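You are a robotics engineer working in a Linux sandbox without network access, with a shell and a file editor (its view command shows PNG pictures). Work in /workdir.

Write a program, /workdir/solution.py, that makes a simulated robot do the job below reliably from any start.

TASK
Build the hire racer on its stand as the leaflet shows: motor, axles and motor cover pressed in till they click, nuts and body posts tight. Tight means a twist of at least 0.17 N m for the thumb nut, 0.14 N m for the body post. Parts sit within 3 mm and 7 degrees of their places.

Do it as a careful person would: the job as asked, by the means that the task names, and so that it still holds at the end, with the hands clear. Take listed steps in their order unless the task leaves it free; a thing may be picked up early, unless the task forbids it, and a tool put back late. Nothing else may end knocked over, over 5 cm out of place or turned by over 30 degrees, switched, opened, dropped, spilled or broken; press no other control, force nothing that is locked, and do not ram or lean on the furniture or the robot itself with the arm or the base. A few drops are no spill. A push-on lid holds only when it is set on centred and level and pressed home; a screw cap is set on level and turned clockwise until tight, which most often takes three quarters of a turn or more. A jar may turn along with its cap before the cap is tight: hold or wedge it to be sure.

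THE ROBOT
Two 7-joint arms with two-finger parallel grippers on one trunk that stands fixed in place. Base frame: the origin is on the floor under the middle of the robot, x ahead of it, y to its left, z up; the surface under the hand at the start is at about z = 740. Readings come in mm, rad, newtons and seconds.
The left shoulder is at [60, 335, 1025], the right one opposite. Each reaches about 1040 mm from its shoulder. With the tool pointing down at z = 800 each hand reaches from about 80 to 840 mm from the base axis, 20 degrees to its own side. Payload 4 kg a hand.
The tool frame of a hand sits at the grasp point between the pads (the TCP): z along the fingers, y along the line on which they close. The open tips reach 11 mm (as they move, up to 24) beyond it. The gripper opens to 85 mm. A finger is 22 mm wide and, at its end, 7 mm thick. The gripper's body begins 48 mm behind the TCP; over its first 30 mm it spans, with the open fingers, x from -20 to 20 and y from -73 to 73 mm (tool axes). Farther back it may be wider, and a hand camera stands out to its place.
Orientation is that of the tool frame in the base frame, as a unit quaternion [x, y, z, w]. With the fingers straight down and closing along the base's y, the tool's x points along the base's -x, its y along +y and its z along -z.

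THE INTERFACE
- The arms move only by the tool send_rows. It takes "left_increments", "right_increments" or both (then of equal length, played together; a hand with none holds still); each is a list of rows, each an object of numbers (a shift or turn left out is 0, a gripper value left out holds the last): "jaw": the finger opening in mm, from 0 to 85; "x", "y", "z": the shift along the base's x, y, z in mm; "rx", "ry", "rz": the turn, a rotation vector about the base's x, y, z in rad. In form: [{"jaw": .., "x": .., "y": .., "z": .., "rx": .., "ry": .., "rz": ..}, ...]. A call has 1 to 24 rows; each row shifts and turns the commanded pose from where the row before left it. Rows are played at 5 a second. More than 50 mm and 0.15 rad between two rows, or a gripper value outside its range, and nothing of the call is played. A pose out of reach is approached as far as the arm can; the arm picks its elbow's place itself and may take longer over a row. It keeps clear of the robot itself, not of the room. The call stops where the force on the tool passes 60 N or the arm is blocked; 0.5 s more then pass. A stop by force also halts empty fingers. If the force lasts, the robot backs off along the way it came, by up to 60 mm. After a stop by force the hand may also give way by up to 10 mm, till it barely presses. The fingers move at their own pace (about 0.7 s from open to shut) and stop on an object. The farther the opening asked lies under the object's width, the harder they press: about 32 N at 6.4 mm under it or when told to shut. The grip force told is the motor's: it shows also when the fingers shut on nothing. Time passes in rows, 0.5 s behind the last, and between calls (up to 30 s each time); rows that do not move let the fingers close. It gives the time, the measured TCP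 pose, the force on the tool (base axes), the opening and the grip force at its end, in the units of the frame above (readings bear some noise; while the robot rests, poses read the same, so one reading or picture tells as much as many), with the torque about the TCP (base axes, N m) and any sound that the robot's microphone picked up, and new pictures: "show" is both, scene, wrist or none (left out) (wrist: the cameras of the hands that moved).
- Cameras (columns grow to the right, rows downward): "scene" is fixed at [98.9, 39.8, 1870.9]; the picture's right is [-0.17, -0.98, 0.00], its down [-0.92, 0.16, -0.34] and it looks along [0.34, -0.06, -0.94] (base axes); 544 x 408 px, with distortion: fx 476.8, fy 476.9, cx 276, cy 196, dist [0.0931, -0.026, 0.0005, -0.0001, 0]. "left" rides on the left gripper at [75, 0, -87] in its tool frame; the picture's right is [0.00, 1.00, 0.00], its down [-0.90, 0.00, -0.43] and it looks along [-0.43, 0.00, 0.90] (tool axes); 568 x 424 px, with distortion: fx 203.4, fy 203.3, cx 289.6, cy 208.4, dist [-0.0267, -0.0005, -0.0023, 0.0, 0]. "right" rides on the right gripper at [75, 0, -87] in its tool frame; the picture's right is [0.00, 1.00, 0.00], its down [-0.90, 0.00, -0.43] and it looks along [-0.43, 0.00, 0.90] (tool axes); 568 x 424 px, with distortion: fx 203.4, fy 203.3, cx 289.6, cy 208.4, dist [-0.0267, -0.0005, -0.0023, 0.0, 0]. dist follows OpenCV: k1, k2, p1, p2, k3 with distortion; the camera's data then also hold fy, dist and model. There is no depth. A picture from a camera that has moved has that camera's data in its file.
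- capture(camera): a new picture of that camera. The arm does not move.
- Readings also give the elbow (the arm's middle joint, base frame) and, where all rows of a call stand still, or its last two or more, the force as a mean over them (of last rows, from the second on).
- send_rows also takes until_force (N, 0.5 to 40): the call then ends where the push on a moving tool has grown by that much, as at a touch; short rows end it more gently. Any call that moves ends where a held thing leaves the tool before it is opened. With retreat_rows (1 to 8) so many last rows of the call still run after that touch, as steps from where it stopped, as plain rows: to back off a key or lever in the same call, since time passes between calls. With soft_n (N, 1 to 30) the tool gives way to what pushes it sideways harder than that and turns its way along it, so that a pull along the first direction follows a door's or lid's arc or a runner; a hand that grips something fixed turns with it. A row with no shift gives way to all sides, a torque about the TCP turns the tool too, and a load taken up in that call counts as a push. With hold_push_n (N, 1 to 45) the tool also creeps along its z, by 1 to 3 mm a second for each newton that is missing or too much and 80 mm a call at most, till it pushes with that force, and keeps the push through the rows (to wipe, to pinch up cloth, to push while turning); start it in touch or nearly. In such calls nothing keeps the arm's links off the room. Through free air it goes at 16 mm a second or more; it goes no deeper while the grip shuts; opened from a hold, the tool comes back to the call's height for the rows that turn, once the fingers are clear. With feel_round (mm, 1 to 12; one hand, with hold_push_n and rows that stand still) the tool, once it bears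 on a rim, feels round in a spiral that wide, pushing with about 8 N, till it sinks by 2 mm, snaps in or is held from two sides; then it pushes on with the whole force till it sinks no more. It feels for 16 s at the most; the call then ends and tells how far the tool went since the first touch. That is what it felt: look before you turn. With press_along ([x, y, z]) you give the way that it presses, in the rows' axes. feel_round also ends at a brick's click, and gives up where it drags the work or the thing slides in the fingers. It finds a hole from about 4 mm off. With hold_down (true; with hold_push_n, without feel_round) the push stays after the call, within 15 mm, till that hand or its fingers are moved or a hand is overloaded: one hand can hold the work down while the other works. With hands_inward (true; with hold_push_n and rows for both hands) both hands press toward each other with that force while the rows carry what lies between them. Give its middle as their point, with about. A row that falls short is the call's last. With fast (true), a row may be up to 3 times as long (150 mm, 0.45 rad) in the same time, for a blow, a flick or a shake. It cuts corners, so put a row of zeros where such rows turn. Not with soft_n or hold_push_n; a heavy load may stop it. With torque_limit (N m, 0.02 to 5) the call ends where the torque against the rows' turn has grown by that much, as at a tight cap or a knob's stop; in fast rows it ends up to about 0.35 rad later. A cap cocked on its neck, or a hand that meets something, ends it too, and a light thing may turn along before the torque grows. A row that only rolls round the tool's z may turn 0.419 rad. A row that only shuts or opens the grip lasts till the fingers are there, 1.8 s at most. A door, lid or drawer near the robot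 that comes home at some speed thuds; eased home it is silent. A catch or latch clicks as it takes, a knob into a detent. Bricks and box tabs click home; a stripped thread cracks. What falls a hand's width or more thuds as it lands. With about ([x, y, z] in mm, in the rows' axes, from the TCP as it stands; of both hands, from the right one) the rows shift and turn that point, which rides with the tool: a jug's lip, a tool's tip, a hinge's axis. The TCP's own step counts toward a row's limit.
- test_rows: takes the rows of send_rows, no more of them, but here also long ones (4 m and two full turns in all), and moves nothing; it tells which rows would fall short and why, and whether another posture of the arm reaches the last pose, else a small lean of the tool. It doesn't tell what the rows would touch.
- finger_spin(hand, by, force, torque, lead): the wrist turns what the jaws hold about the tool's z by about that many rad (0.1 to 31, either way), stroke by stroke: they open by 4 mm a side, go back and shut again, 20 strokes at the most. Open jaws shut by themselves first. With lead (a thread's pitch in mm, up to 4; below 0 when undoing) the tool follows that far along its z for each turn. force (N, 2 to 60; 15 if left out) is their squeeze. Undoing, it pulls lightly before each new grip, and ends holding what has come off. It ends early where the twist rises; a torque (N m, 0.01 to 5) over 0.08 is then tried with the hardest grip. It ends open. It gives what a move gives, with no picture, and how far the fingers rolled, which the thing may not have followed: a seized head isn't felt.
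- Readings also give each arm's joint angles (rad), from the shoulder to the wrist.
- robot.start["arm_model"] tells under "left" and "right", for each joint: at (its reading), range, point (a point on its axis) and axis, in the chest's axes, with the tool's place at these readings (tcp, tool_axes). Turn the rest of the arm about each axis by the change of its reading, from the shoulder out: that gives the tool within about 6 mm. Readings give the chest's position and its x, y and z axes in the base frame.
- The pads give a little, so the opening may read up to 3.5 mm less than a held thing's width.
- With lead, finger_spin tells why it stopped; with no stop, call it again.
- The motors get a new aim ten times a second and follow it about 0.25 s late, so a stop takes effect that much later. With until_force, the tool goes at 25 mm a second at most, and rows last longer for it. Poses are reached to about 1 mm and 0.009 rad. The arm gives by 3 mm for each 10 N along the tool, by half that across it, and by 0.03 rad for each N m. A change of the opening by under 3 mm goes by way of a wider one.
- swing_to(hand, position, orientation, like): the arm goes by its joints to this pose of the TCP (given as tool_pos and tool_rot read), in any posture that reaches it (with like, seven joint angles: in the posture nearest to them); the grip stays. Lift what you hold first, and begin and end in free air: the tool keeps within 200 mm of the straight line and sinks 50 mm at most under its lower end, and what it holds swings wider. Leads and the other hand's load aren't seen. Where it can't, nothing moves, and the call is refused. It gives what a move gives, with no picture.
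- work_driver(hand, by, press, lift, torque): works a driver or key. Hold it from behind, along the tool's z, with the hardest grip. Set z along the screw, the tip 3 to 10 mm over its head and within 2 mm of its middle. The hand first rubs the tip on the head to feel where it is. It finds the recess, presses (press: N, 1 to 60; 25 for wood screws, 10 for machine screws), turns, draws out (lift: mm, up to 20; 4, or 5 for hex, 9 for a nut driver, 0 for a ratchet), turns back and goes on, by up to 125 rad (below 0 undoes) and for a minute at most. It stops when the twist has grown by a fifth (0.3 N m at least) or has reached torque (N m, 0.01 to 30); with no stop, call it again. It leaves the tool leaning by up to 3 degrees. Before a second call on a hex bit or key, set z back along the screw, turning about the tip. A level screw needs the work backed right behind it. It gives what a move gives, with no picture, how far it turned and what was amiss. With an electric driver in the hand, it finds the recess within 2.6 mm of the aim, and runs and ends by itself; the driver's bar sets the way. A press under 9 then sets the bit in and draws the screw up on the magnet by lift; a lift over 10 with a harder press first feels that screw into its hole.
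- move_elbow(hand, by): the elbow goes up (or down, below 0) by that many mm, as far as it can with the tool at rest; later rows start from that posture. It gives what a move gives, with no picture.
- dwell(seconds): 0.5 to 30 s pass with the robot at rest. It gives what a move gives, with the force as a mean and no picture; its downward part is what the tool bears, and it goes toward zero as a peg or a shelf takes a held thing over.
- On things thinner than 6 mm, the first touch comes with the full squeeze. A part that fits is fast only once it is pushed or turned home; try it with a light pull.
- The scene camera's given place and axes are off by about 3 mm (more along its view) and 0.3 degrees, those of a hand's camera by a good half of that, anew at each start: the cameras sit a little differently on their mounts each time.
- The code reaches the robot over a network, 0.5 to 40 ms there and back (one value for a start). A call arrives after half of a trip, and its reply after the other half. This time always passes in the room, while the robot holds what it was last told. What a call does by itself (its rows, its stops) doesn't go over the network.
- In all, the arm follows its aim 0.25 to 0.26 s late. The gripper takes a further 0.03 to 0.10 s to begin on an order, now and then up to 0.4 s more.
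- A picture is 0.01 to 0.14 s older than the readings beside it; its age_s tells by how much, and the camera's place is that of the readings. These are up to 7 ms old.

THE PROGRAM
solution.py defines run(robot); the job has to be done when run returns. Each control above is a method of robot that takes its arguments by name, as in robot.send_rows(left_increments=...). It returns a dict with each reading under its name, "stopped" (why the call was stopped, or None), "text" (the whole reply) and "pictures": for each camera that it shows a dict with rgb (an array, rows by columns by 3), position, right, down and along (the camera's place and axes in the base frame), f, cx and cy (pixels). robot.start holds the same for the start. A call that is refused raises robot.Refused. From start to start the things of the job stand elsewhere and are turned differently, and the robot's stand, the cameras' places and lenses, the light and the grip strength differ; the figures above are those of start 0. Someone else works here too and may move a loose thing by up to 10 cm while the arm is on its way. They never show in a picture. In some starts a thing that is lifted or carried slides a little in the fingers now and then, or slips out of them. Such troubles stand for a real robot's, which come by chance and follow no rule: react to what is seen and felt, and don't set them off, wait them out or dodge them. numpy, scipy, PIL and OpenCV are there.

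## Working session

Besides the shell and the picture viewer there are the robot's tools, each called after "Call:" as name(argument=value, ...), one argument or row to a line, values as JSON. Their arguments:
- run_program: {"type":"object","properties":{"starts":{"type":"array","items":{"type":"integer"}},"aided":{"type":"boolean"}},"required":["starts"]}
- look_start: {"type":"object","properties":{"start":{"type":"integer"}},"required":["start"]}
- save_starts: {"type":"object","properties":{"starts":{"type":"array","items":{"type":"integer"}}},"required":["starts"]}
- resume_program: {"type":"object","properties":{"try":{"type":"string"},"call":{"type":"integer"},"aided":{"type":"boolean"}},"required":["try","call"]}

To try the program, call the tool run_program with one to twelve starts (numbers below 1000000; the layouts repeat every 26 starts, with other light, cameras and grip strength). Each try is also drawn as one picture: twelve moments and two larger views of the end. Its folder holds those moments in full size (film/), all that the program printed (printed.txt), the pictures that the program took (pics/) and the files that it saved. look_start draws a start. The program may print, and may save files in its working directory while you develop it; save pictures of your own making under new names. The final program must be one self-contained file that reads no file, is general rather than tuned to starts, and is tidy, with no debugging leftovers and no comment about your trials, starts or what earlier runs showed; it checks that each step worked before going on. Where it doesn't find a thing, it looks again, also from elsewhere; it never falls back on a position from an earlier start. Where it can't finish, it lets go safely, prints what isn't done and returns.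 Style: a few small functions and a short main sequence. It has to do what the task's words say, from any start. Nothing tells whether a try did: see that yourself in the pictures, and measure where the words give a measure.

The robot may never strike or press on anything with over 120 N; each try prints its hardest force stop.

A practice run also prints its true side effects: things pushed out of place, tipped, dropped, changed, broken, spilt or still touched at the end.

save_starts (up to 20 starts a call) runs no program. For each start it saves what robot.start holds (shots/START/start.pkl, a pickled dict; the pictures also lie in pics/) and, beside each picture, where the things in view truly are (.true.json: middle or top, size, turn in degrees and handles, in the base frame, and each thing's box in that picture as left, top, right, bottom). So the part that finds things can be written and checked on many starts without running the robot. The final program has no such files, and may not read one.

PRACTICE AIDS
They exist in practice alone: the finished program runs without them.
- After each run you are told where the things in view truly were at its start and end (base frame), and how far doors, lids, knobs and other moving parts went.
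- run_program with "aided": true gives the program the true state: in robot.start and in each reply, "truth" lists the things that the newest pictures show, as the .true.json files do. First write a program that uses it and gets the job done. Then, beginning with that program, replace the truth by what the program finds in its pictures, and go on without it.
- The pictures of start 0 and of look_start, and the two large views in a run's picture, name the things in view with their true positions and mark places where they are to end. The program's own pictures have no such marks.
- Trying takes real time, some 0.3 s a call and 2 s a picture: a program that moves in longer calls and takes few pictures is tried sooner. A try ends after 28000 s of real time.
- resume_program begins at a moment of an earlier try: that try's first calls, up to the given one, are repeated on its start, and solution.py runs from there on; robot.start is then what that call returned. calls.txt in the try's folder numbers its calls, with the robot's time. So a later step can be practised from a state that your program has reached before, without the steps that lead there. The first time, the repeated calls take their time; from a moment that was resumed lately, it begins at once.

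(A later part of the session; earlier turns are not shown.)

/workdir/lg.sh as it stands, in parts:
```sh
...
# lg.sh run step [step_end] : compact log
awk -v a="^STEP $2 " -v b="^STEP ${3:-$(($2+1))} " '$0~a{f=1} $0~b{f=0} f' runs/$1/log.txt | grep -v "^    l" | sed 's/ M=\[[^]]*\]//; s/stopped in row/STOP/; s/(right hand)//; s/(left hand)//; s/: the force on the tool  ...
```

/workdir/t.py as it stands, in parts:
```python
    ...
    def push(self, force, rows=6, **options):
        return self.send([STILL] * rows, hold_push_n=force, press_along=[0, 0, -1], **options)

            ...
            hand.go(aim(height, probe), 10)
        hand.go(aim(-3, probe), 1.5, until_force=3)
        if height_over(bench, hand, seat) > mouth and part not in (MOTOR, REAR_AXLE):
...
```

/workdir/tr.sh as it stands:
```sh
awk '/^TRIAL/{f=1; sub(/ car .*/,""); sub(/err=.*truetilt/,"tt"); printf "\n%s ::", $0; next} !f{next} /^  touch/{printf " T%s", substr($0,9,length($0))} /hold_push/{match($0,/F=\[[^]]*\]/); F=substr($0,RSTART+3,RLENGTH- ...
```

```bash
cd /workdir; f(){ sed 's/stopped in row/STOP/; s/(right hand)//; s/(left hand)//; s/: the force on the tool changed.*//; s/ q7=[^ ]*//; s/ ([0-9.]*s)//; s/^ *\.* *//; s/  */ /g; s/until_force/uf/; s/hold_push_n/push/; s/the commanded.*//' | grep -v "^look" | cut -c1-200; }; awk '/\. 270 t=/{f=1} f' runs/020_start64/log.txt | f | head -90; echo ======; awk '/\. 102 t=/{f=1} /\. 140 t=/{f=0} f' runs/020_start73/log.txt | f | grep -v "fit:\|height_over"
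```

```text
270 t=430 r 11r [0.3 0.0 -15.7 -0.0] {'uf': 3} -> [589.5 96.0 832.4 135.4 0.4] F=[0.3 0.8 -0.2] M=[0.01 0.01 -0.02] w=19.4 g=32.2 STOP 5 
touch [-1.2 -1.2 9.7 -0.0 -0.3 0.3]
271 t=437 r 3r [0 0 0.0 0] {'push': 8 'feel_round': 3} -> [590.3 98.2 826.0 135.0 0.6] F=[-0.3 -0.5 1.0] M=[-0.02 -0.03 0.01] w=19.4 g=31.8 the right tool went since the first touch: [0.9 1.2 -0.3] | 
at [0.6 -0.4 3.3 -0.3 0.3 -0.2]
272 t=439 r 6r [0.0 0.0 26.7 0.0] -> [591.5 98.2 852.5 135.0 0.3] F=[-0.5 0.1 -2.9] M=[0.11 0.02 -0.02] w=19.4 g=31.6 
273 t=440 r 1r [-1.9 -0.4 0.2 0.0] -> [589.3 98.2 851.6 134.8 0.5] F=[-0.2 -0.2 -2.1] M=[0.05 0.0 0.03] w=19.4 g=32.2 
274 t=441 r 1r [0.1 -0.2 0.5 0.0] -> [589.5 98.4 853.1 135.3 0.3] F=[-0.7 -0.1 -1.7] M=[0.11 0.06 -0.01] w=19.4 g=31.6 
275 t=442 r 2r [0 0 0.0 0] -> [589.5 98.4 852.9 135.3 0.4] F=[0.0 -0.6 -2.7] M=[0.08 0.02 0.0] w=19.4 g=32.0 
TRIAL body post (0, -2.6) slid [-0.2 1.0 0.3 5.0 -0.3 0.0] err=[0.4 0.1 -0.6] yaw 0.0 truetilt 6 car [619.8 -50.1 740.0 0.0 0.0 90.1]
277 t=443 r 2r [1.8 1.1 -13.5 -0.0] -> [590.8 98.8 839.5 135.4 5.3] F=[-0.7 -0.5 -2.4] M=[0.14 0.0 0.03] w=19.4 g=32.2 
278 t=443 r 1r [0.2 0.1 -4.1 -0.0] -> [591.0 99.1 835.8 134.9 5.6] F=[0.2 0.2 -2.0] M=[-0.07 0.02 -0.01] w=19.4 g=32.0 
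279 t=446 r 11r [0.1 -0.0 -16.2 0.0] {'uf': 3} -> [590.8 99.4 827.1 134.9 5.3] F=[0.3 0.2 -1.8] M=[0.03 -0.01 0.0] w=19.4 g=31.9 STOP 8 
touch [1.6 -1.3 4.8 -0.1 0.2 -0.2]
280 t=447 r 6r [0.0 0.0 25.2 -0.0] -> [590.3 100.0 852.7 135.0 5.2] F=[0.3 -0.1 -2.8] M=[0.16 0.06 0.02] w=19.4 g=32.4 
281 t=448 r 1r [-1.8 -0.6 -0.2 0.0] -> [589.7 98.6 852.3 135.5 5.1] F=[0.6 0.0 -2.3] M=[0.07 0.06 0.02] w=19.4 g=31.2 
282 t=449 r 2r [0 0 0.0 0] -> [589.7 98.6 852.2 135.5 5.2] F=[0.0 -0.3 -2.7] M=[0.04 0.0 0.01] w=19.4 g=31.6 
TRIAL body post (-0.9, 0.9) slid [0.0 1.2 -0.3 4.7 0.0 -0.0] err=[-0.5 0.4 -0.5] yaw 0.0 truetilt 6 car [619.8 -50.1 740.0 0.0 0.0 90.1]
284 t=450 r 2r [-2.1 0.1 -12.8 -0.0] -> [587.3 99.6 839.6 135.3 9.7] F=[0.5 0.2 -2.2] M=[0.17 0.11 0.0] w=19.4 g=31.5 
285 t=451 r 1r [-0.1 -0.2 -4.0 -0.0] -> [586.3 99.2 835.6 135.0 9.9] F=[0.8 0.3 -1.7] M=[-0.16 -0.02 0.04] w=19.4 g=31.8 
286 t=453 r 11r [0.2 -0.1 -16.0 0.0] {'uf': 3} -> [586.6 98.8 830.4 135.1 9.8] F=[-1.0 0.9 -2.1] M=[0.03 0.04 0.03] w=19.4 g=32.1 STOP 6 
touch [-2.0 0.1 7.9 0.1 0.5 -0.1]
287 t=470 r 3r [0 0 0.0 0] {'push': 8 'feel_round': 3} -> [582.0 101.2 827.9 136.1 10.2] F=[-0.8 -0.5 5.1] M=[-0.23 0.19 -0.03] w=19.4 g=31.5 the right tool went since the first touch: [-4.4 2.0 -1.0]
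at [-3.7 4.9 5.4 -0.3 1.0 0.9]
288 t=472 r 5r [0.0 0.0 24.6 0.0] -> [581.7 103.4 848.7 137.1 10.0] F=[1.0 0.7 -2.7] M=[0.2 0.02 0.0] w=19.4 g=31.7 
289 t=472 r 1r [6.1 -3.5 3.8 -0.03] -> [587.1 99.5 852.1 135.5 9.7] F=[0.1 0.1 -2.1] M=[0.31 0.06 -0.02] w=19.4 g=31.7 
290 t=473 r 2r [0 0 0.0 0] -> [587.0 99.4 852.4 135.5 9.7] F=[-0.2 0.1 -3.0] M=[0.21 0.0 0.03] w=19.4 g=31.6 
TRIAL body post (0, 1.8) slid [0.1 0.9 1.6 6.1 0.0 -0.0] err=[0.5 -0.3 0.4] yaw 0.0 truetilt 6 car [619.8 -50.1 740.0 0.0 0.0 90.1]
292 t=474 r 2r [-3.0 1.6 -14.7 -0.0] -> [584.0 101.5 837.3 135.1 16.1] F=[-0.7 0.2 -3.4] M=[0.22 0.04 -0.01] w=19.4 g=31.1 
293 t=475 r 1r [0.2 -0.0 -3.9 0.0] -> [583.9 101.8 834.1 135.1 16.4] F=[-0.5 1.1 -1.6] M=[-0.09 -0.04 0.04] w=19.4 g=32.2 
294 t=477 r 11r [0.2 -0.1 -16.2 0.0] {'uf': 3} -> [584.3 102.1 831.0 135.2 16.2] F=[0.0 1.4 -3.0] M=[0.06 0.04 -0.02] w=19.4 g=31.5 STOP 5 
touch [-1.0 1.8 10.5 -0.2 0.3 0.0]
295 t=484 r 3r [0 0 0.0 0] {'push': 8 'feel_round': 3} -> [582.2 102.2 827.9 135.8 16.5] F=[0.0 0.5 -2.1] M=[0.0 0.03 0.04] w=19.4 g=32.0 the right tool went since the first touch: [-1.5 0.1 -1.4] | S
at [-3.0 3.3 7.4 -0.4 1.7 0.5]
296 t=486 r 5r [0.0 0.0 22.6 0.0] -> [582.7 103.2 851.1 135.7 16.4] F=[-0.2 0.3 -2.7] M=[0.24 0.03 -0.03] w=19.4 g=31.5 
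297 t=488 r 1r [3.6 -1.8 -0.5 -0.01] -> [586.1 102.1 849.8 135.2 16.9] F=[0.0 -0.8 -1.8] M=[-0.16 -0.02 0.01] w=19.4 g=31.4 
298 t=488 r 1r [0.1 -0.4 0.4 -0.0] -> [585.9 101.9 850.0 135.1 16.2] F=[0.3 -0.4 -1.4] M=[-0.18 -0.04 0.0] w=19.4 g=31.3 
299 t=489 r 2r [0 0 0.0 0] -> [585.9 101.8 850.1 135.1 16.1] F=[0.7 0.5 -1.9] M=[-0.1 -0.03 0.02] w=19.4 g=31.6 
TRIAL body post (1.4, -1.4) slid [0.1 0.9 0.1 3.9 0.0 -0.0] err=[0.1 0.5 1.1] yaw 0.0 truetilt 6 car [619.8 -50.1 740.0 0.0 0.0 90.1]
301 t=490 r 2r [0.7 1.9 -13.0 0.0] -> [587.8 102.9 836.7 135.5 19.5] F=[-0.4 -0.8 -2.8] M=[0.0 0.03 -0.01] w=19.4 g=31.7 
302 t=491 r 1r [-0.3 0.2 -3.8 -0.0] -> [587.1 103.4 832.7 135.1 19.9] F=[0.4 -0.5 -2.0] M=[-0.21 -0.05 0.03] w=19.4 g=31.6 
303 t=493 r 11r [-0.1 0.0 -15.8 0.0] {'uf': 3} -> [587.1 103.0 829.3 135.1 19.7] F=[-0.1 -0.2 -2.0] M=[0.07 0.02 -0.01] w=19.4 g=31.3 STOP 6 
touch [1.8 -0.3 9.2 0.2 0.1 -0.0]
304 t=503 r 3r [0 0 0.0 0] {'push': 8 'feel_round': 3} -> [578.1 101.6 827.2 136.4 19.9] F=[1.3 -1.0 5.6] M=[-0.22 0.26 0.06] w=19.4 g=31.7 the right tool went since the first touch: [-9.0 -1.7 -1.0]
at [-5.5 5.0 7.2 0.0 0.2 1.2]
305 t=504 r 6r [0.0 0.0 30.0 0.0] -> [578.0 102.8 851.9 136.2 19.7] F=[-0.4 0.1 -3.0] M=[0.24 0.06 0.0] w=19.4 g=32.0 
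306 t=507 r 2r [0.0 0.0 50.2 0.0] -> [578.1 102.4 902.3 136.1 19.5] F=[-0.5 0.5 -3.1] M=[0.28 0.07 -0.03] w=19.4 g=31.9 
307 t=510 r 12r [17.8 -381.6 0.2 1.55] -> [594.7 -280.1 901.4 -134.6 20.0] F=[-0.9 0.2 -1.6] M=[0.0 -0.1 0.03] w=19.4 g=31.8 
308 t=511 r 3r [1.1 1.1 -104.0 -0.0] -> [602.1 -279.2 822.5 -135.0 21.7] F=[-8.8 -3.0 42.8] M=[0.09 -0.41 -0.04] w=19.4 g=31.4 heard: pop
309 t=513 r 5r [0.0 0.0 217.5 -0.0] -> [596.1 -278.4 1013.0 -135.3 19.8] F=[0.5 -0.9 -1.3] M=[0.03 -0.03 -0.01] w=19.4 g=32.0 
310 t=514 r 5r [-196.1 0.0 27.0 -0.0] -> [400.1 -276.9 1043.2 -135.3 19.9] F=[-0.2 -0.2 0.5] M=[0.07 0.0 0.01] w=19.4 g=32.3 
311 t=519 r swing_to [0 0 0 0] {'position': [370.0 -480.0 1000.0]} -> [370.0 -479.8 999.7 155.0 0.2] F=[-0.6 -0.5 0.0] M=[0.04 0.01 0.01] w=19.4 g=31.2 
312 t=521 r 10r [225.8 200.8 -157.3 1.22] -> [594.5 -279.0 844.2 -135.1 20.1] F=[-0.2 0.0 0.0] M=[0.01 0.01 -0.01] w=19.4 g=31.6 
313 t=522 r 2r [1.3 -0.0 -46.8 0.0] -> [605.1 -279.5 822.1 -134.4 22.0] F=[-2.3 -0.7 37.8] M=[0.13 -0.64 -0.03] w=19.4 g=31.7 
Traceback (most recent call last):
File "solution.py", line 1705, in run
empty_hand(bench); continue
~~~~~~~~~~^^^^^^^
File "solution.py", line 1502, in empty_hand
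return put_down(bench, hand, place_to_leave(bench, hand))
File "solution.py", line 1283, in put_down
bench.travel(hand, shifted(place, 30 * UP) @ inverse(hold.at))
~~~~~~~~~~~~^^^^^^^^^^^^^^^^^^^^^^^^^^^^^^^^^^^^^^^^^^^^^^^^^^
File "solution.py", line 893, in travel
raise Trouble(f"the {hand.side} hand can't reach that far")
<run_path>.Trouble: the right hand can't reach that far

314 t=524 r 6r [0.0 0.0 30.0 -0.0] -> [597.7 -278.3 826.2 -134.7 19.8] F=[2.5 1.3 0.5] M=[0.01 -0.04 0.02] w=19.4 g=32.1 
315 t=526 r 1r [-1.9 -0.7 -28.8 -0.0] -> [599.4 -281.0 815.9 -134.8 21.1] F=[-2.8 -0.3 30.4] M=[0.12 -0.16 -0.03] w=19.4 g=31.7 
316 t=527 r 1r [-3.6 2.0 -18.5 0.0] -> [598.9 -282.7 806.8 -134.6 20.2] F=[-5.3 -3.5 47.3] M=[0.16 0.04 0.08] w=19.4 g=31.4 
317 t=528 r 2r [0 0 0.0 0] -> [597.6 -284.5 802.8 -134.8 20.6] F=[-5.1 -6.6 41.3] M=[0.43 -0.18 0.22] w=19.4 g=31.7 
319 t=529 r 1r [-1.8 5.5 -20.4 -0.0] -> [597.1 -286.5 805.7 -134.9 20.3] F=[-2.8 -1.0 8.0] M=[0.03 0.16 0.03] w=19.4 g=31.8 stops so far: 1 the hardest at 72 N | STOP 1 : the force on the tool passed 
320 t=530 r 22r [-1.3 7.5 -43.3 0.0] {'uf': 4} -> [597.9 -286.7 806.5 -134.9 20.3] F=[-1.5 0.7 8.2] M=[0.09 0.08 0.02] w=19.4 g=32.1 stops so far: 1 the hardest at 72 N | STOP 3 
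321 t=532 r 1r [0 0 0 0] [35.4] -> [598.0 -289.2 809.5 -134.9 20.3] F=[0.5 -0.8 2.5] M=[-0.02 0.03 -0.03] w=35.7 g=0.0 stops so far: 1 the hardest at 72 N
322 t=533 r 4r [-12.6 -12.0 46.9 0.0] -> [585.9 -296.8 850.5 -134.9 20.3] F=[-0.2 -0.5 -0.7] M=[-0.02 0.02 -0.04] w=35.3 g=0.1 stops so far: 1 the hardest at 72 N
======
102 t=176 r 12r [0.4 0.1 -18.0 0.0] {'uf': 3} -> [457.7 -50.5 843.1 105.0 0.2] F=[-0.5 0.3 -0.6] M=[0.02 -0.01 0.02] w=23.9 g=24.6 STOP 4 
touch [-2.8 0.7 11.7 0.0 -0.0 -0.1]
103 t=179 r 3r [0 0 0.0 0] {'push': 8 'feel_round': 3} -> [459.8 -50.6 835.6 105.0 0.3] F=[1.9 -0.4 0.5] M=[-0.02 0.04 -0.01] w=23.9 g=24.7 the right tool went since the first touch: [1.8 -0.2 -7.5] |
at [-0.8 0.1 4.2 0.1 -0.1 -0.1]
104 t=181 r 6r [0.0 0.0 27.8 0.0] -> [460.1 -50.6 863.7 104.9 0.4] F=[-1.3 0.2 -0.5] M=[-0.01 0.0 -0.01] w=23.9 g=24.8 
105 t=181 r 1r [0.5 0.1 -0.3 0.0] -> [460.2 -50.6 863.2 104.9 0.4] F=[-1.1 0.3 -0.5] M=[-0.02 -0.01 0.0] w=23.9 g=24.6 
106 t=182 r 2r [0 0 0.0 0] -> [460.2 -50.6 863.3 104.9 0.4] F=[-1.4 -0.8 -0.3] M=[0.05 0.0 0.03] w=23.9 g=25.6 
TRIAL thumb nut (1.4, -1.4) slid [0.0 0.0 0.0 0.0 0.0 0.0] err=[0.1 0.2 -0.1] yaw 0.0 truetilt 0 car [519.6 -0.3 740.0 0.0 0.0 89.6]
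108 t=183 r 2r [0.9 1.4 -12.9 -0.01] -> [461.3 -49.0 849.8 105.0 0.1] F=[0.6 -0.7 -0.7] M=[-0.01 0.01 -0.03] w=23.9 g=24.9 
109 t=184 r 1r [0.0 -0.1 -3.8 -0.0] -> [461.2 -49.2 846.4 104.4 0.1] F=[-0.5 -0.3 -0.7] M=[-0.01 0.0 -0.03] w=23.9 g=24.7 
110 t=186 r 13r [0.1 0.0 -18.0 0.0] {'uf': 3} -> [461.1 -49.6 842.1 104.4 0.1] F=[-0.7 -1.1 0.2] M=[0.0 0.0 0.0] w=23.9 g=25.0 STOP 6 
touch [1.3 0.5 10.7 -0.2 0.1 -0.2]
111 t=189 r 3r [0 0 0.0 0] {'push': 8 'feel_round': 3} -> [460.3 -50.0 835.6 104.4 0.1] F=[0.0 0.2 0.0] M=[-0.02 0.01 0.0] w=23.9 g=25.0 the right tool went since the first touch: [-0.5 -0.5 -6.2] | S
at [0.4 0.4 4.2 -0.2 0.1 -0.2]
112 t=190 r 6r [0.0 0.0 27.8 0.0] -> [460.5 -50.2 863.6 104.4 0.1] F=[0.2 -0.3 -0.2] M=[0.01 0.03 0.0] w=23.9 g=24.8 
113 t=191 r 1r [-0.6 -0.4 -0.2 0.0] -> [459.3 -50.1 863.1 104.4 0.1] F=[0.6 -1.0 0.4] M=[0.01 0.0 0.01] w=23.9 g=24.6 
114 t=192 r 2r [0 0 0.0 0] -> [459.5 -50.0 863.4 104.4 0.1] F=[0.0 -0.7 0.6] M=[-0.02 -0.01 0.0] w=23.9 g=25.2 
TRIAL thumb nut (-1.8, 0) slid [0.0 0.0 0.0 0.0 0.0 0.0] err=[0.3 -0.3 0.0] yaw 0.0 truetilt 3 car [519.6 -0.3 740.0 0.0 0.0 89.6]
116 t=193 r 2r [0.3 -2.0 -12.8 0.0] -> [460.4 -53.0 850.1 104.4 0.4] F=[0.0 -0.7 -0.8] M=[0.03 0.0 0.0] w=23.9 g=24.7 
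117 t=194 r 1r [-0.2 0.2 -3.9 0.0] -> [460.2 -52.5 845.7 104.8 0.4] F=[0.1 0.2 -0.7] M=[0.0 -0.01 0.06] w=23.9 g=24.7 
118 t=195 r 12r [-0.1 0.0 -17.8 -0.0] {'uf': 3} -> [459.9 -51.7 844.0 105.0 0.4] F=[-1.4 0.1 -0.4] M=[0.01 0.0 0.01] w=23.9 g=24.8 STOP 4 
touch [-0.2 -1.0 12.6 0.2 -0.2 0.4]
119 t=198 r 3r [0 0 0.0 0] {'push': 8 'feel_round': 3} -> [458.9 -53.3 837.7 105.0 0.6] F=[-0.2 -0.2 -0.2] M=[-0.01 0.01 -0.05] w=23.9 g=24.6 the right tool went since the first touch: [-0.9 -1.7 -5.9
at [-1.5 -2.2 6.3 0.3 -0.4 0.4]
120 t=200 r 6r [0.0 0.0 25.7 0.0] -> [458.8 -53.4 863.8 105.0 0.7] F=[-0.1 1.1 -0.3] M=[0.0 0.0 -0.03] w=23.9 g=24.8 
121 t=201 r 1r [1.1 2.8 -0.4 -0.01] -> [459.7 -50.9 862.8 104.4 0.1] F=[1.0 0.0 -0.9] M=[0.0 0.02 0.04] w=23.9 g=25.2 
122 t=202 r 2r [0 0 0.0 0] -> [459.8 -50.9 862.8 104.4 0.2] F=[0.8 -1.5 0.7] M=[0.01 0.02 -0.02] w=23.9 g=25.2 
TRIAL thumb nut (0, -2.6) slid [0.0 0.0 0.0 0.0 0.0 0.0] err=[-0.3 -0.2 0.4] yaw 0.0 truetilt 4 car [519.6 -0.3 740.0 0.0 0.0 89.6]
124 t=203 r 2r [2.7 0.1 -12.7 0.0] -> [462.4 -51.3 850.5 104.4 0.3] F=[0.5 -0.1 -0.3] M=[0.01 0.01 -0.02] w=23.9 g=24.7 
125 t=204 r 1r [0.0 0.2 -4.0 0.0] -> [462.8 -50.5 846.8 104.4 0.3] F=[-0.3 -0.2 1.0] M=[0.0 -0.01 -0.02] w=23.9 g=24.7 
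126 t=205 r 13r [-0.1 -0.0 -18.1 0.0] {'uf': 3} -> [463.0 -50.4 844.2 104.4 0.3] F=[-0.5 0.9 -0.3] M=[0.03 -0.02 0.03] w=23.9 g=24.9 STOP 4 
touch [2.9 -0.5 12.8 0.1 0.2 -0.2]
127 t=213 r 3r [0 0 0.0 0] {'push': 8 'feel_round': 3} -> [467.1 -52.4 839.9 104.5 0.7] F=[1.2 0.8 2.9] M=[0.0 0.0 0.01] w=23.9 g=24.8 the right tool went since the first touch: [3.6 -1.9 -4.3] | STOP
at [6.2 -3.4 8.5 0.3 0.6 -0.0]
128 t=214 r 5r [0.0 0.0 23.5 0.0] -> [465.7 -52.3 863.2 104.5 0.9] F=[-0.6 0.9 0.6] M=[0.01 0.0 0.0] w=23.9 g=25.6 
129 t=215 r 1r [-5.8 1.7 0.2 0.0] -> [460.5 -50.5 863.1 104.5 0.2] F=[-0.3 0.2 -0.4] M=[-0.02 -0.01 0.0] w=23.9 g=24.6 
130 t=216 r 2r [0 0 0.0 0] -> [460.6 -50.4 863.1 104.5 0.2] F=[-0.6 -0.1 0.3] M=[0.02 0.03 0.0] w=23.9 g=24.6 
TRIAL thumb nut (-0.9, 0.9) slid [0.0 0.0 0.0 0.0 0.0 0.0] err=[0.4 0.3 -0.3] yaw 0.0 truetilt 6 car [519.6 -0.3 740.0 0.0 0.0 89.6]
132 t=217 r 2r [-1.2 -0.9 -12.8 0.0] -> [459.1 -51.8 851.0 104.5 0.4] F=[0.4 -0.1 0.5] M=[-0.02 0.02 0.02] w=23.9 g=24.7 
133 t=218 r 1r [-0.0 0.1 -4.2 0.0] -> [459.3 -51.9 845.8 104.5 0.3] F=[0.1 0.6 -0.2] M=[-0.01 -0.01 0.0] w=23.9 g=24.7 
134 t=219 r 12r [-0.1 0.1 -17.8 0.0] {'uf': 3} -> [459.4 -52.0 844.2 104.5 0.3] F=[0.1 0.3 0.2] M=[0.02 0.0 -0.01] w=23.9 g=24.8 STOP 3 
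touch [-0.9 -1.1 12.8 0.2 -0.0 -0.0]
135 t=237 r 3r [0 0 0.0 0] {'push': 8 'feel_round': 3} -> [458.8 -56.4 806.6 104.5 0.1] F=[-0.4 -0.5 2.2] M=[-0.04 0.02 0.0] w=23.3 g=25.0 the right tool went since the first touch: [-0.4 -4.6 -37.5] 
at [-2.5 -5.4 -24.8 -0.1 -0.1 -0.0]
136 t=238 r 1r [0 0 0 0] [39.3] -> [458.5 -56.5 805.3 104.5 0.1] F=[-0.7 -0.3 -0.3] M=[-0.01 0.06 -0.01] w=39.6 g=0.5 
137 t=239 r 4r [-0.4 -0.2 48.7 0.0] -> [459.3 -56.0 855.0 104.5 0.2] F=[0.1 0.4 -0.4] M=[0.03 0.0 -0.01] w=39.6 g=0.1 
138 t=240 r 2r [-35.0 52.6 16.6 0.0] -> [424.9 -5.7 872.3 104.4 0.3] F=[-0.1 -0.4 -0.6] M=[0.0 0.01 0.01] w=39.6 g=0.0 
139 t=241 r 2r [0 0 0.0 0] -> [424.4 -5.2 871.9 104.5 0.1] F=[-0.7 -0.1 -0.2] M=[0.01 0.04 0.01] w=39.6 g=0.0 
141 t=242 r 1r [-0.6 2.3 -0.7 0.0] -> [424.2 -2.7 870.7 104.5 0.1] F=[0.1 -0.9 -0.7] M=[0.03 0.0 0.02] w=39.6 g=0.0 
142 t=242 r 1r [0.0 -0.4 0.5 0.0] -> [423.2 -2.4 872.1 104.5 0.1] F=[-0.5 -1.1 -0.4] M=[-0.01 0.0 -0.01] w=39.6 g=0.2 
143 t=243 r 2r [0 0 0.0 0] -> [423.2 -2.5 871.9 104.5 0.1] F=[0.3 -0.4 0.1] M=[0.02 0.01 -0.02] w=39.6 g=0.0 
145 t=244 r 2r [51.6 -38.7 4.8 0.0] -> [474.6 -41.7 875.2 104.6 0.5] F=[0.4 0.5 -0.5] M=[-0.04 -0.01 0.01] w=39.6 g=0.1 
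146 t=245 r 2r [0 0 0.0 0] -> [474.9 -41.6 875.8 104.6 0.3] F=[-0.6 0.5 -0.6] M=[0.0 0.0 0.0] w=39.6 g=0.1 
148 t=246 r 2r [-11.6 48.3 -3.5 -0.0] -> [462.1 6.5 872.1 104.4 0.2] F=[0.5 -0.8 -0.5] M=[0.03 0.06 0.01] w=39.6 g=0.1 
149 t=247 r 2r [0 0 0.0 0] -> [461.7 6.7 872.4 104.5 0.2] F=[0.5 0.8 -0.4] M=[-0.02 0.01 0.01] w=39.6 g=0.0 
SEATED False
151 t=252 r 21r [-91.9 -155.7 -21.8 2.8] [32.0] -> [371.3 -147.3 850.6 -94.9 0.2] F=[0.1 0.5 -0.1] M=[0.02 -0.03 -0.01] w=31.8 g=0.1 
152 t=253 r 2r [0 0 0.0 0] -> [371.5 -147.3 850.3 -95.2 0.1] F=[-0.4 0.0 -0.3] M=[0.0 -0.03 -0.03] w=31.8 g=0.1 
154 t=254 r 2r [-35.8 51.7 4.5 -0.01] -> [336.3 -95.3 855.6 -95.8 0.4] F=[-0.4 0.4 -0.4] M=[0.03 -0.01 -0.02] w=31.8 g=0.0 
155 t=255 r 2r [0 0 0.0 0] -> [336.4 -95.6 855.5 -95.7 0.3] F=[-0.2 -0.1 -0.6] M=[0.0 0.02 0.01] w=31.8 g=0.1 
157 t=256 r 2r [20.4 7.2 -40.5 0.02] [32.0] -> [355.8 -88.9 814.6 -94.6 0.3] F=[-0.6 1.0 -0.8] M=[-0.08 -0.02 -0.02] w=31.8 g=0.0 
158 t=258 r 6r [0.5 0.4 -29.8 -0.0] {'uf': 5} -> [356.2 -88.0 785.3 -94.8 0.4] F=[0.3 -0.2 0.0] M=[0.01 0.01 0.05] w=31.8 g=0.0 
159 t=259 r 1r [0 0 0 0] [0.0] -> [356.3 -87.9 785.6 -94.8 0.4] F=[0.4 -0.7 0.2] M=[-0.02 -0.02 -0.04] w=17.2 g=24.4 
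160 t=260 r 2r [0 0 0.0 0] -> [356.1 -88.0 785.6 -94.8 0.4] F=[1.2 1.1 0.8] M=[0.05 -0.01 -0.02] w=17.2 g=24.8 
< truncated lines 140-141 >
....3 
164 t=266 r 12r [165.1 196.4 -0.5 -1.49] -> [519.8 108.0 861.3 179.8 0.7] F=[0.4 0.5 0.0] M=[-0.03 0.01 -0.02] w=16.9 g=24.8 
165 t=267 r 1r [0.7 -0.3 -15.3 -0.0] -> [520.9 106.8 847.1 179.2 0.8] F=[0.4 0.6 -0.6] M=[-0.02 0.02 0.03] w=16.9 g=24.7 
166 t=268 r 2r [0 0 0.0 0] -> [520.9 107.3 846.0 179.2 0.7] F=[-0.5 1.0 0.3] M=[0.0 0.0 -0.03] w=16.9 g=24.6 
TRIAL front axle (0, 1.8) slid [0.0 0.0 0.0 0.0 0.0 0.0] err=[-0.0 0.4 0.0] yaw 0.2 truetilt 7 car [519.6 -0.3 740.0 0.0 0.0 89.6]
168 t=269 r 2r [-2.0 0.5 -13.6 0.0] -> [518.8 107.9 831.1 179.7 0.3] F=[-0.7 -0.5 -1.2] M=[0.02 0.02 -0.03] w=16.9 g=25.0 
169 t=270 r 1r [-0.0 -0.1 -3.4 -0.0] -> [518.8 108.0 828.7 179.7 0.3] F=[-0.7 -0.5 0.7] M=[0.0 0.01 0.03] w=16.9 g=24.0 
170 t=271 r 14r [-0.0 -0.1 -19.9 -0.0] {'uf': 3} -> [519.3 108.8 828.6 179.7 0.3] F=[1.0 -0.5 -0.5] M=[0.01 -0.02 0.03] w=16.9 g=24.5 STOP 4 
touch [1.2 1.2 16.6 0.2 -0.2 0.1]
171 t=285 r 3r [0 0 0.0 0] {'push': 8 'feel_round': 3} -> [520.1 107.9 815.5 178.7 0.5] F=[-0.1 0.5 0.8] M=[-0.04 -0.01 0.04] w=16.9 g=25.0 the right tool went since the first touch: [0.7 -0.7 -13.1] 
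at [0.2 0.4 3.5 -0.1 0.1 -0.8]
172 t=286 r 7r [0.0 0.0 30.5 0.0] -> [520.4 107.6 846.1 178.7 0.5] F=[-0.1 0.8 -0.8] M=[0.02 -0.01 0.0] w=16.9 g=24.8 
173 t=287 r 1r [0.1 0.1 -0.1 0.01] -> [521.1 108.4 846.1 179.5 0.5] F=[0.3 0.4 -0.9] M=[-0.05 0.04 0.01] w=16.9 g=24.9 
174 t=288 r 2r [0 0 0.0 0] -> [521.1 108.0 846.1 179.5 0.5] F=[0.8 1.1 -0.2] M=[-0.02 0.01 -0.01] w=16.9 g=24.6 
TRIAL front axle (1.4, -1.4) slid [0.0 0.0 0.0 0.0 0.0 0.0] err=[0.1 0.0 0.1] yaw 0.4 truetilt 6 car [519.6 -0.3 740.0 0.0 0.0 89.6]
176 t=289 r 2r [1.1 1.0 -13.1 0.0] -> [521.1 108.8 832.3 179.5 0.5] F=[0.3 -0.6 -0.8] M=[-0.03 -0.01 0.0] w=16.9 g=24.9 
177 t=290 r 1r [0.3 0.1 -3.8 0.0] -> [520.7 109.5 828.2 179.5 0.5] F=[-0.1 -1.5 -0.6] M=[-0.01 0.03 -0.01] w=16.9 g=24.9 
178 t=294 r 14r [0.4 -0.1 -19.7 0.0] {'uf': 3} -> [521.5 109.1 809.5 179.5 0.5] F=[-0.3 0.4 -0.7] M=[0.0 -0.02 -0.01] w=16.9 g=25.3 
touch [1.4 -1.0 -2.5 -0.1 -0.0 -0.0]
179 t=296 r 8r [-0.3 0.0 36.8 -0.0] -> [521.4 108.8 846.6 179.5 0.5] F=[-0.1 0.1 -0.1] M=[-0.01 0.0 0.0] w=16.9 g=24.4 
180 t=296 r 1r [-1.0 -1.3 -0.2 0.0] -> [521.0 107.4 845.5 179.5 0.5] F=[0.7 0.3 -0.2] M=[-0.03 -0.02 -0.02] w=16.9 g=24.5 
181 t=297 r 2r [0 0 0.0 0] -> [521.0 107.4 845.5 179.5 0.5] F=[0.3 0.4 -1.0] M=[-0.01 -0.01 0.0] w=16.9 g=24.3 
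TRIAL front axle (-1.8, 0) slid [0.0 0.0 0.0 0.0 0.0 0.0] err=[0.0 0.4 -0.5] yaw 0.5 truetilt 6 car [519.6 -0.3 740.0 0.0 0.0 89.6]
183 t=298 r 2r [-0.2 -1.7 -12.8 0.0] -> [520.6 106.2 834.1 179.5 0.5] F=[-0.2 0.7 -0.2] M=[-0.03 0.0 0.02] w=16.9 g=24.5 
184 t=299 r 1r [-0.0 -0.1 -4.4 0.0] -> [521.0 106.3 829.0 179.5 0.3] F=[0.1 -0.5 -0.7] M=[0.02 0.01 0.04] w=16.9 g=24.2 
185 t=302 r 14r [-0.2 -0.1 -20.0 0.0] {'uf': 3} -> [520.6 106.2 809.8 179.5 0.5] F=[-0.1 0.6 -0.4] M=[-0.04 0.01 0.02] w=16.9 g=24.8 
touch [-1.5 -0.2 -2.2 -0.1 -0.0 -0.0]
186 t=305 r 8r [0.1 0.2 36.7 -0.0] -> [520.4 105.8 846.5 179.5 0.5] F=[0.7 0.5 -0.9] M=[0.02 -0.01 -0.01] w=16.9 g=24.5 
187 t=305 r 1r [-0.1 1.6 -0.2 0.0] -> [520.1 108.5 846.4 179.5 0.5] F=[0.1 0.2 -0.8] M=[-0.02 -0.02 -0.01] w=16.9 g=25.2 
188 t=306 r 2r [0 0 0.0 0] -> [520.0 108.3 846.3 179.5 0.5] F=[-0.3 0.2 -0.6] M=[-0.03 -0.01 0.0] w=16.9 g=24.8 
TRIAL front axle (0, -2.6) slid [0.0 0.0 0.0 0.0 0.0 0.0] err=[0.0 0.3 0.3] yaw 0.5 truetilt 6 car [519.6 -0.3 740.0 0.0 0.0 89.6]
190 t=307 r 2r [2.7 -0.3 -13.1 0.0] -> [523.5 106.9 832.4 179.5 0.5] F=[-0.5 0.7 -0.8] M=[0.0 0.01 0.0] w=16.9 g=25.4 
191 t=308 r 1r [-0.1 0.3 -3.8 0.0] -> [522.6 107.5 828.7 179.5 0.5] F=[-0.5 0.6 -0.8] M=[-0.02 0.0 0.02] w=16.9 g=25.2 
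192 t=311 r 14r [0.2 0.1 -19.9 0.0] {'uf': 3} -> [523.4 107.7 808.9 179.5 0.5] F=[0.2 0.0 -1.3] M=[0.01 0.0 -0.02] w=16.5 g=24.8 
touch [0.0 -3.0 -3.1 -0.1 -0.0 -0.0]
193 t=314 r 8r [0.2 0.0 37.0 -0.0] -> [522.9 108.1 846.4 179.5 0.5] F=[-0.3 -0.4 -0.9] M=[-0.03 0.02 0.01] w=16.5 g=24.2 
194 t=314 r 1r [-2.8 -0.1 -0.1 0.0] -> [520.4 107.7 846.5 179.5 0.3] F=[0.2 0.0 -0.6] M=[-0.01 -0.05 0.03] w=16.5 g=25.1 
195 t=315 r 2r [0 0 0.0 0] -> [520.3 107.9 846.2 179.5 0.2] F=[-0.3 -0.1 0.0] M=[0.03 -0.02 0.0] w=16.5 g=24.9 
TRIAL front axle (-0.9, 0.9) slid [0.0 0.0 0.0 0.0 0.0 0.0] err=[0.2 0.0 0.2] yaw -0.5 truetilt 4 car [519.6 -0.3 740.0 0.0 0.0 89.6]
197 t=316 r 2r [-0.9 -0.9 -13.2 0.0] -> [519.5 106.7 833.6 179.5 0.2] F=[-0.4 -0.1 -1.2] M=[-0.02 -0.01 0.01] w=16.5 g=25.3 
198 t=317 r 1r [0.0 0.0 -4.2 0.0] -> [519.0 107.0 828.9 179.5 0.5] F=[0.3 -0.3 -0.3] M=[0.0 0.01 0.02] w=16.5 g=24.8 
199 t=320 r 14r [0.2 -0.1 -20.0 0.0] {'uf': 3} -> [519.0 106.8 809.4 179.5 0.5] F=[0.5 0.3 -1.3] M=[-0.02 0.02 0.02] w=16.5 g=25.0 
touch [-0.9 1.4 -2.6 -0.1 -0.0 -0.0]
200 t=322 r 1r [0 0 0 0] [32.5] -> [519.0 106.7 810.2 179.5 0.5] F=[0.5 0.0 0.0] M=[-0.01 0.04 0.01] w=32.3 g=0.1 
201 t=323 r 4r [-0.8 -0.1 51.1 -0.0] -> [518.1 107.1 861.0 179.5 0.5] F=[0.5 -0.5 -0.8] M=[0.02 -0.01 0.02] w=32.3 g=0.0 
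202 t=324 r 2r [-60.1 -19.6 13.5 0.0] -> [459.5 85.5 874.1 179.5 0.5] F=[-0.5 0.1 -0.2] M=[0.01 0.01 0.0] w=32.3 g=0.1 
203 t=325 r 2r [0 0 0.0 0] -> [459.7 85.6 873.8 179.5 0.5] F=[0.1 0.7 0.1] M=[-0.01 0.0 0.0] w=32.3 g=0.0 
205 t=326 r 1r [-1.2 1.8 -0.2 0.0] -> [458.4 88.5 873.6 179.5 0.5] F=[-0.5 -0.3 0.1] M=[0.0 0.01 -0.04] w=32.3 g=0.0 
206 t=327 r 1r [-0.0 -0.6 0.2 0.0] -> [458.4 88.3 873.5 179.5 0.5] F=[0.1 0.0 0.3] M=[-0.02 -0.01 0.03] w=32.3 g=0.0 
207 t=328 r 2r [0 0 0.0 0] -> [458.4 88.3 873.6 179.5 0.5] F=[0.2 -0.7 -0.2] M=[0.03 0.0 0.01] w=32.3 g=0.1 
209 t=329 r 2r [50.3 39.3 5.5 0.0] -> [507.7 125.8 879.1 179.5 0.4] F=[-0.1 -0.9 0.0] M=[0.0 -0.01 0.0] w=32.3 g=0.0 
210 t=330 r 2r [0 0 0.0 0] -> [507.3 126.0 879.6 179.5 0.5] F=[-0.6 -0.5 -0.1] M=[-0.01 0.01 0.0] w=32.3 g=0.1 
212 t=331 r 2r [-49.1 1.5 -5.2 0.0] -> [458.0 127.3 874.6 179.5 0.6] F=[0.3 -0.7 0.6] M=[0.06 0.03 -0.01] w=32.3 g=0.0 
213 t=332 r 2r [0 0 0.0 0] -> [457.7 127.8 874.9 179.5 0.5] F=[0.5 -0.6 -0.4] M=[0.02 0.03 -0.02] w=32.3 g=0.1 
SEATED False
215 t=335 r 10r [118.4 -318.6 19.7 -1.3] [20.6] -> [574.7 -190.3 893.3 105.1 2.0] F=[-0.6 0.4 -0.9] M=[-0.03 -0.03 0.02] w=20.2 g=0.1 
216 t=336 r 2r [0 0 0.0 0] -> [574.8 -190.3 893.3 105.2 1.9] F=[0.0 -0.1 0.1] M=[-0.02 0.02 0.05] w=20.2 g=0.1 
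218 t=337 r 2r [43.3 -38.9 3.6 -0.0] -> [617.5 -229.2 898.2 105.2 2.1] F=[0.0 -0.3 -0.1] M=[-0.01 0.02 0.01] w=20.2 g=0.1 
219 t=338 r 1r [10.9 -0.0 -1.3 -0.0] -> [628.2 -228.7 897.3 104.7 2.1] F=[-0.2 1.1 0.4] M=[0.0 0.01 -0.02] w=20.2 g=0.0 
220 t=338 r 2r [0 0 0.0 0] -> [628.2 -228.9 897.2 104.7 2.1] F=[-0.2 0.1 0.2] M=[0.01 0.04 0.0] w=20.2 g=0.0 
222 t=340 r 1r [-17.6 -15.0 2.5 0.0] [20.6] -> [609.8 -243.6 898.6 104.7 0.6] F=[-0.1 0.0 -0.2] M=[-0.01 0.02 -0.06] w=20.2 g=0.0 
223 t=340 r 1r [0.3 -0.1 -41.8 0.0] -> [611.7 -244.6 858.2 104.8 0.7] F=[0.4 0.0 0.5] M=[0.0 0.02 -0.02] w=20.2 g=0.0 
224 t=342 r 7r [-0.7 0.3 -30.3 0.0] {'uf': 5} -> [611.9 -244.5 826.6 105.3 0.8] F=[0.2 0.0 0.1] M=[-0.05 -0.01 -0.03] w=20.2 g=0.0 
225 t=343 r 1r [-0.5 0.2 0.3 -0.0] -> [612.0 -244.4 827.0 105.3 0.6] F=[-0.6 0.7 0.2] M=[-0.02 0.03 -0.02] w=20.2 g=0.2 
226 t=344 r 1r [-0.6 0.2 0.1 -0.0] -> [611.0 -243.8 827.3 105.3 0.6] F=[-0.6 0.5 -0.4] M=[0.03 0.0 -0.01] w=20.2 g=0.0 
227 t=345 r 1r [0 0 0 0] [0.0] -> [611.0 -243.8 827.4 104.7 0.7] F=[0.4 0.1 0.4] M=[0.03 0.02 0.03] w=4.8 g=21.6 
228 t=346 r 2r [0 0 0.0 0] -> [611.0 -243.8 827.4 104.7 0.7] F=[-1.1 0.6 0.9] M=[-0.02 0.0 -0.01] w=4.8 g=22.3 
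230 t=348 r 7r [0.5 0.1 30.0 -0.01] {'uf': 10} -> [611.8 -243.5 857.3 104.8 0.7] F=[-0.1 0.4 0.9] M=[0.0 -0.02 0.01] w=4.8 g=22.7 
231 t=349 r 3r [0.5 0.2 90.1 0.0] -> [613.2 -243.7 947.2 104.7 1.1] F=[-0.3 0.6 -0.9] M=[0.01 0.03 -0.01] w=4.8 g=22.1 
232 t=351 r 7r [-50.0 303.0 0.2 0.52] -> [561.1 59.7 946.1 134.6 0.3] F=[-0.3 0.4 0.8] M=[0.09 0.04 0.01] w=4.8 g=22.6 
233 t=352 r 1r [2.1 -0.4 -27.7 -0.0] -> [563.7 59.8 920.9 134.5 0.2] F=[0.6 0.6 -0.3] M=[-0.02 0.02 0.03] w=4.8 g=22.3 
234 t=353 r 2r [0 0 0.0 0] -> [563.7 60.0 921.2 134.5 0.2] F=[-0.2 0.8 -1.0] M=[0.04 0.0 0.03] w=4.8 g=22.2 
TRIAL aerial (0, 1.8) slid [-1.2 -0.3 2.6 -0.3 1.2 0.0] err=[0.5 -0.9 2.3] yaw 0.0 truetilt 1 car [519.6 -0.3 740.0 0.0 0.0 89.6]
236 t=354 r 5r [-2.6 -0.2 -46.0 0.0] -> [561.7 59.3 874.2 134.5 1.1] F=[0.4 0.7 0.4] M=[0.01 -0.02 0.02] w=4.8 g=22.1 
237 t=355 r 1r [-0.3 0.2 -3.7 0.0] -> [561.9 59.3 870.2 134.5 1.3] F=[0.3 0.6 0.8] M=[-0.04 0.03 0.04] w=4.8 g=22.0 
238 t=358 r 16r [-0.3 0.1 -23.8 0.0] {'uf': 3} -> [562.1 59.9 855.8 134.5 1.3] F=[0.1 -0.5 -0.3] M=[0.0 -0.01 0.01] w=4.8 g=21.9 STOP 13 
touch [-0.3 -0.7 5.9 -0.1 -0.2 -0.1]
239 t=375 r 3r [0 0 0.0 0] {'push': 8 'feel_round': 3} -> [561.5 63.5 855.1 133.8 1.2] F=[-1.9 -2.0 8.5] M=[-0.11 0.17 0.01] w=4.8 g=22.2 the right tool went since the first touch: [-0.8 3.5 -0.6]
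at [-3.9 0.5 5.2 -0.2 -0.1 -0.7]
240 t=379 r 13r [0.0 0.0 60.8 0.0] -> [561.8 63.1 911.6 134.4 1.2] F=[-0.6 -0.2 -0.2] M=[-0.01 0.01 -0.01] w=4.8 g=22.0 
241 t=379 r 1r [1.1 -3.5 4.3 0.0] -> [562.7 59.6 915.2 134.8 1.2] F=[-0.3 0.1 0.1] M=[0.04 0.0 0.03] w=4.8 g=21.6 
242 t=380 r 2r [0 0 0.0 0] -> [562.6 59.8 914.9 134.8 1.2] F=[0.1 0.8 0.1] M=[0.01 -0.01 0.03] w=4.8 g=22.1 
TRIAL aerial (1.4, -1.4) slid [0.0 0.0 0.0 0.0 0.0 0.0] err=[0.8 -0.4 2.0] yaw 0.0 truetilt 2 car [519.6 -0.3 740.0 0.0 0.0 89.6]
244 t=382 r 5r [1.5 1.4 -40.7 -0.0] -> [564.1 61.2 874.3 134.8 1.1] F=[-0.4 -0.2 -0.7] M=[-0.01 -0.02 0.0] w=4.8 g=21.7 
245 t=383 r 1r [0.1 -0.1 -3.8 -0.0] -> [564.1 61.5 870.0 134.8 1.1] F=[-0.5 -0.2 0.0] M=[0.03 -0.01 0.0] w=4.8 g=22.1 
246 t=386 r 16r [0.1 -0.2 -23.7 -0.0] {'uf': 3} -> [564.0 61.0 855.6 134.8 1.1] F=[0.7 0.3 0.2] M=[-0.04 -0.02 -0.01] w=4.8 g=21.7 STOP 12 
touch [-0.9 1.9 5.7 0.1 0.2 0.3]
247 t=403 r 3r [0 0 0.0 0] {'push': 8 'feel_round': 3} -> [563.0 64.5 854.6 133.8 1.2] F=[-3.0 -0.3 8.4] M=[-0.08 0.18 -0.01] w=4.8 g=22.4 the right tool went since the first touch: [-1.1 3.3 -0.5]
at [-4.1 2.6 4.7 0.0 -0.1 -0.7]
248 t=406 r 13r [0.0 0.0 61.3 0.0] -> [563.3 64.9 910.2 134.4 1.2] F=[1.2 -0.8 0.0] M=[0.01 0.0 0.01] w=4.8 g=21.8 
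249 t=407 r 1r [-0.4 -5.3 5.7 0.0] -> [562.6 58.5 914.9 134.8 1.2] F=[-0.5 -0.3 0.3] M=[-0.02 0.01 -0.03] w=4.8 g=22.2 
250 t=408 r 2r [0 0 0.0 0] -> [562.5 59.0 915.1 134.8 1.2] F=[-1.4 0.1 -0.3] M=[0.02 -0.02 0.0] w=4.8 g=21.7 
TRIAL aerial (-1.8, 0) slid [0.0 0.0 0.0 0.0 0.0 0.0] err=[0.7 -1.2 2.2] yaw 0.0 truetilt 2 car [519.6 -0.3 740.0 0.0 0.0 89.6]
252 t=409 r 5r [0.1 -1.2 -40.5 -0.0] -> [564.2 57.4 875.3 134.4 1.0] F=[0.2 0.1 -0.7] M=[-0.01 0.02 0.04] w=4.8 g=22.4 
253 t=410 r 1r [-0.5 0.1 -4.1 0.0] -> [563.3 57.8 870.8 134.5 1.2] F=[-0.3 -0.5 0.4] M=[-0.01 0.03 0.0] w=4.8 g=22.1 
254 t=413 r 16r [-0.2 0.0 -24.0 0.0] {'uf': 3} -> [562.8 57.9 855.1 134.5 1.2] F=[-0.1 0.0 0.4] M=[0.01 0.01 0.02] w=4.8 g=22.0 STOP 13 
touch [1.5 -1.1 5.2 -0.1 -0.0 -0.1]
255 t=430 r 3r [0 0 0.0 0] {'push': 8 'feel_round': 3} -> [561.3 61.0 854.4 134.2 1.1] F=[-4.0 -2.4 9.6] M=[-0.03 0.2 0.02] w=4.8 g=22.6 the right tool went since the first touch: [-1.6 2.9 -0.5]
at [-2.0 -0.7 4.5 -0.0 0.0 -0.4]
256 t=433 r 13r [0.0 0.0 61.5 0.0] -> [562.2 61.5 908.9 134.7 1.1] F=[0.6 0.2 -0.3] M=[0.01 0.0 0.0] w=4.8 g=22.2 
257 t=434 r 1r [0.0 0.0 11.0 -0.0] -> [562.1 61.2 920.2 134.6 1.1] F=[-1.1 -0.1 -0.1] M=[0.0 0.02 0.03] w=4.8 g=22.2 
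258 t=435 r 1r [0.7 -1.7 -0.2 -0.0] -> [563.8 59.4 920.2 134.6 1.1] F=[0.1 -0.5 0.0] M=[0.0 0.05 0.03] w=4.8 g=22.6 
259 t=436 r 1r [-0.3 0.1 -4.1 -0.0] -> [562.7 59.7 915.7 134.6 1.1] F=[0.0 -0.9 0.2] M=[0.05 -0.05 -0.02] w=4.8 g=22.3 
260 t=437 r 2r [0 0 0.0 0] -> [562.6 59.9 916.1 134.7 1.1] F=[0.0 0.2 0.5] M=[-0.02 -0.03 -0.03] w=4.8 g=22.5 
TRIAL aerial (0, -2.6) slid [2.0 0.5 1.4 0.6 -2.1 0.0] err=[0.8 -0.3 2.6] yaw 0.0 truetilt 2 car [519.6 -0.3 740.0 0.0 0.0 89.6]
262 t=438 r 5r [3.2 -0.6 -42.3 -0.0] -> [565.9 59.6 873.3 134.6 1.0] F=[-0.4 -0.8 -0.1] M=[0.02 0.03 -0.03] w=4.8 g=21.8 
263 t=439 r 1r [0.0 -0.2 -3.9 -0.0] -> [565.8 59.8 870.0 134.7 1.0] F=[0.0 -0.4 1.0] M=[-0.01 0.02 0.0] w=4.8 g=22.3 
264 t=442 r 17r [0.1 -0.2 -24.2 -0.0] {'uf': 3} -> [565.2 58.6 854.7 134.7 1.0] F=[0.2 0.3 1.0] M=[0.0 -0.01 -0.02] w=4.8 g=22.5 STOP 13 
touch [1.3 1.8 6.2 0.4 0.0 0.1]
265 t=459 r 3r [0 0 0.0 0] {'push': 8 'feel_round': 3} -> [564.1 62.3 854.1 133.9 0.7] F=[-1.5 -0.9 9.6] M=[-0.05 0.15 -0.01] w=4.8 g=22.1 the right tool went since the first touch: [-1.1 3.4 -0.4]
at [-2.0 2.1 5.6 -0.1 -0.3 -0.6]
266 t=462 r 13r [0.0 0.0 60.4 0.0] -> [563.4 62.4 908.3 134.4 0.8] F=[0.2 0.3 0.8] M=[-0.03 -0.03 0.0] w=4.8 g=22.4 
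267 t=463 r 1r [-0.0 -3.3 6.2 0.0] -> [563.1 58.3 914.1 134.5 1.0] F=[0.1 0.6 0.3] M=[-0.01 0.02 0.0] w=4.8 g=21.9 
268 t=464 r 2r [0 0 0.0 0] -> [563.1 58.1 914.5 134.5 1.0] F=[-0.1 0.2 -0.6] M=[0.02 -0.02 -0.01] w=4.8 g=22.4 
TRIAL aerial (-0.9, 0.9) slid [0.0 0.0 0.0 0.0 0.0 0.0] err=[0.9 -1.5 2.0] yaw 0.0 truetilt 0 car [519.6 -0.3 740.0 0.0 0.0 89.6]
270 t=466 r 5r [-0.8 -0.5 -40.8 0.0] -> [562.3 58.3 872.8 134.8 1.0] F=[0.3 0.8 -0.1] M=[-0.05 0.01 -0.01] w=4.8 g=21.5 
271 t=467 r 1r [0.1 -0.0 -3.8 -0.0] -> [563.0 58.5 868.3 134.8 1.0] F=[-0.5 0.1 0.3] M=[-0.02 0.01 -0.01] w=4.8 g=22.0 
272 t=470 r 16r [-0.2 -0.1 -23.6 -0.0] {'uf': 3} -> [563.3 58.2 854.2 134.4 1.0] F=[0.8 -0.2 0.9] M=[0.04 0.01 0.02] w=4.8 g=21.6 STOP 13 
touch [0.7 -0.4 5.7 0.1 0.0 -0.2]
273 t=487 r 3r [0 0 0.0 0] {'push': 8 'feel_round': 3} -> [562.8 61.7 853.9 133.6 1.3] F=[-1.4 -0.7 9.1] M=[-0.07 0.25 -0.02] w=4.8 g=21.9 the right tool went since the first touch: [-0.9 3.5 -0.3]
at [-3.0 0.6 5.4 -0.2 0.3 -1.0]
274 t=488 r 1r [0 0 0 0] [20.8] -> [562.7 61.5 853.9 133.5 1.2] F=[-0.1 -0.1 0.5] M=[0.03 -0.04 0.0] w=20.8 g=0.1 
275 t=490 r 4r [0.7 -0.9 50.0 -0.0] -> [564.9 59.5 897.1 134.5 1.2] F=[0.5 -1.1 0.4] M=[-0.04 0.02 0.02] w=20.8 g=0.0 
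276 t=491 r 2r [0.0 0.0 47.4 0.0] -> [563.2 58.9 945.5 134.5 1.2] F=[0.6 0.1 0.4] M=[0.01 0.05 -0.01] w=20.8 g=0.0 
277 t=492 r 2r [-56.0 31.1 -0.5 -0.02] -> [507.9 91.4 945.4 133.6 1.3] F=[0.2 -0.3 1.7] M=[-0.02 -0.02 -0.01] w=20.8 g=0.1 
278 t=492 r 1r [0.2 -1.1 -25.1 0.0] -> [508.9 89.6 921.0 133.6 1.3] F=[0.3 -0.3 0.0] M=[0.03 -0.02 -0.04] w=20.8 g=0.1 
279 t=493 r 2r [0 0 0.0 0] -> [508.8 89.3 920.7 133.5 1.2] F=[0.2 0.6 -0.7] M=[0.01 0.01 0.01] w=20.8 g=0.0 
281 t=494 r 1r [-0.4 0.4 -0.3 0.0] -> [508.1 90.7 919.5 133.5 1.2] F=[0.3 -0.6 0.0] M=[0.02 -0.03 -0.01] w=20.8 g=0.0 
282 t=495 r 2r [0 0 0.0 0] -> [508.3 90.6 919.8 133.5 1.2] F=[1.0 0.3 0.1] M=[-0.03 0.03 0.01] w=20.8 g=0.2 
284 t=496 r 2r [63.5 -8.8 4.0 0.0] -> [570.2 81.3 925.1 133.6 1.3] F=[-0.1 0.3 0.4] M=[-0.02 -0.03 0.02] w=20.8 g=0.1 
285 t=497 r 2r [0 0 0.0 0] -> [570.5 81.0 925.4 133.5 1.2] F=[0.1 -0.2 0.4] M=[0.02 0.0 -0.01] w=20.8 g=0.1 
287 t=498 r 2r [-33.2 36.6 -4.8 0.0] -> [537.6 119.1 920.8 133.5 1.2] F=[-0.4 0.5 0.1] M=[0.0 0.01 0.01] w=20.8 g=0.0 
288 t=499 r 2r [0 0 0.0 0] -> [537.3 118.4 921.3 133.5 1.2] F=[0.6 0.3 0.2] M=[0.0 0.01 0.02] w=20.8 g=0.0 
SEATED False
```

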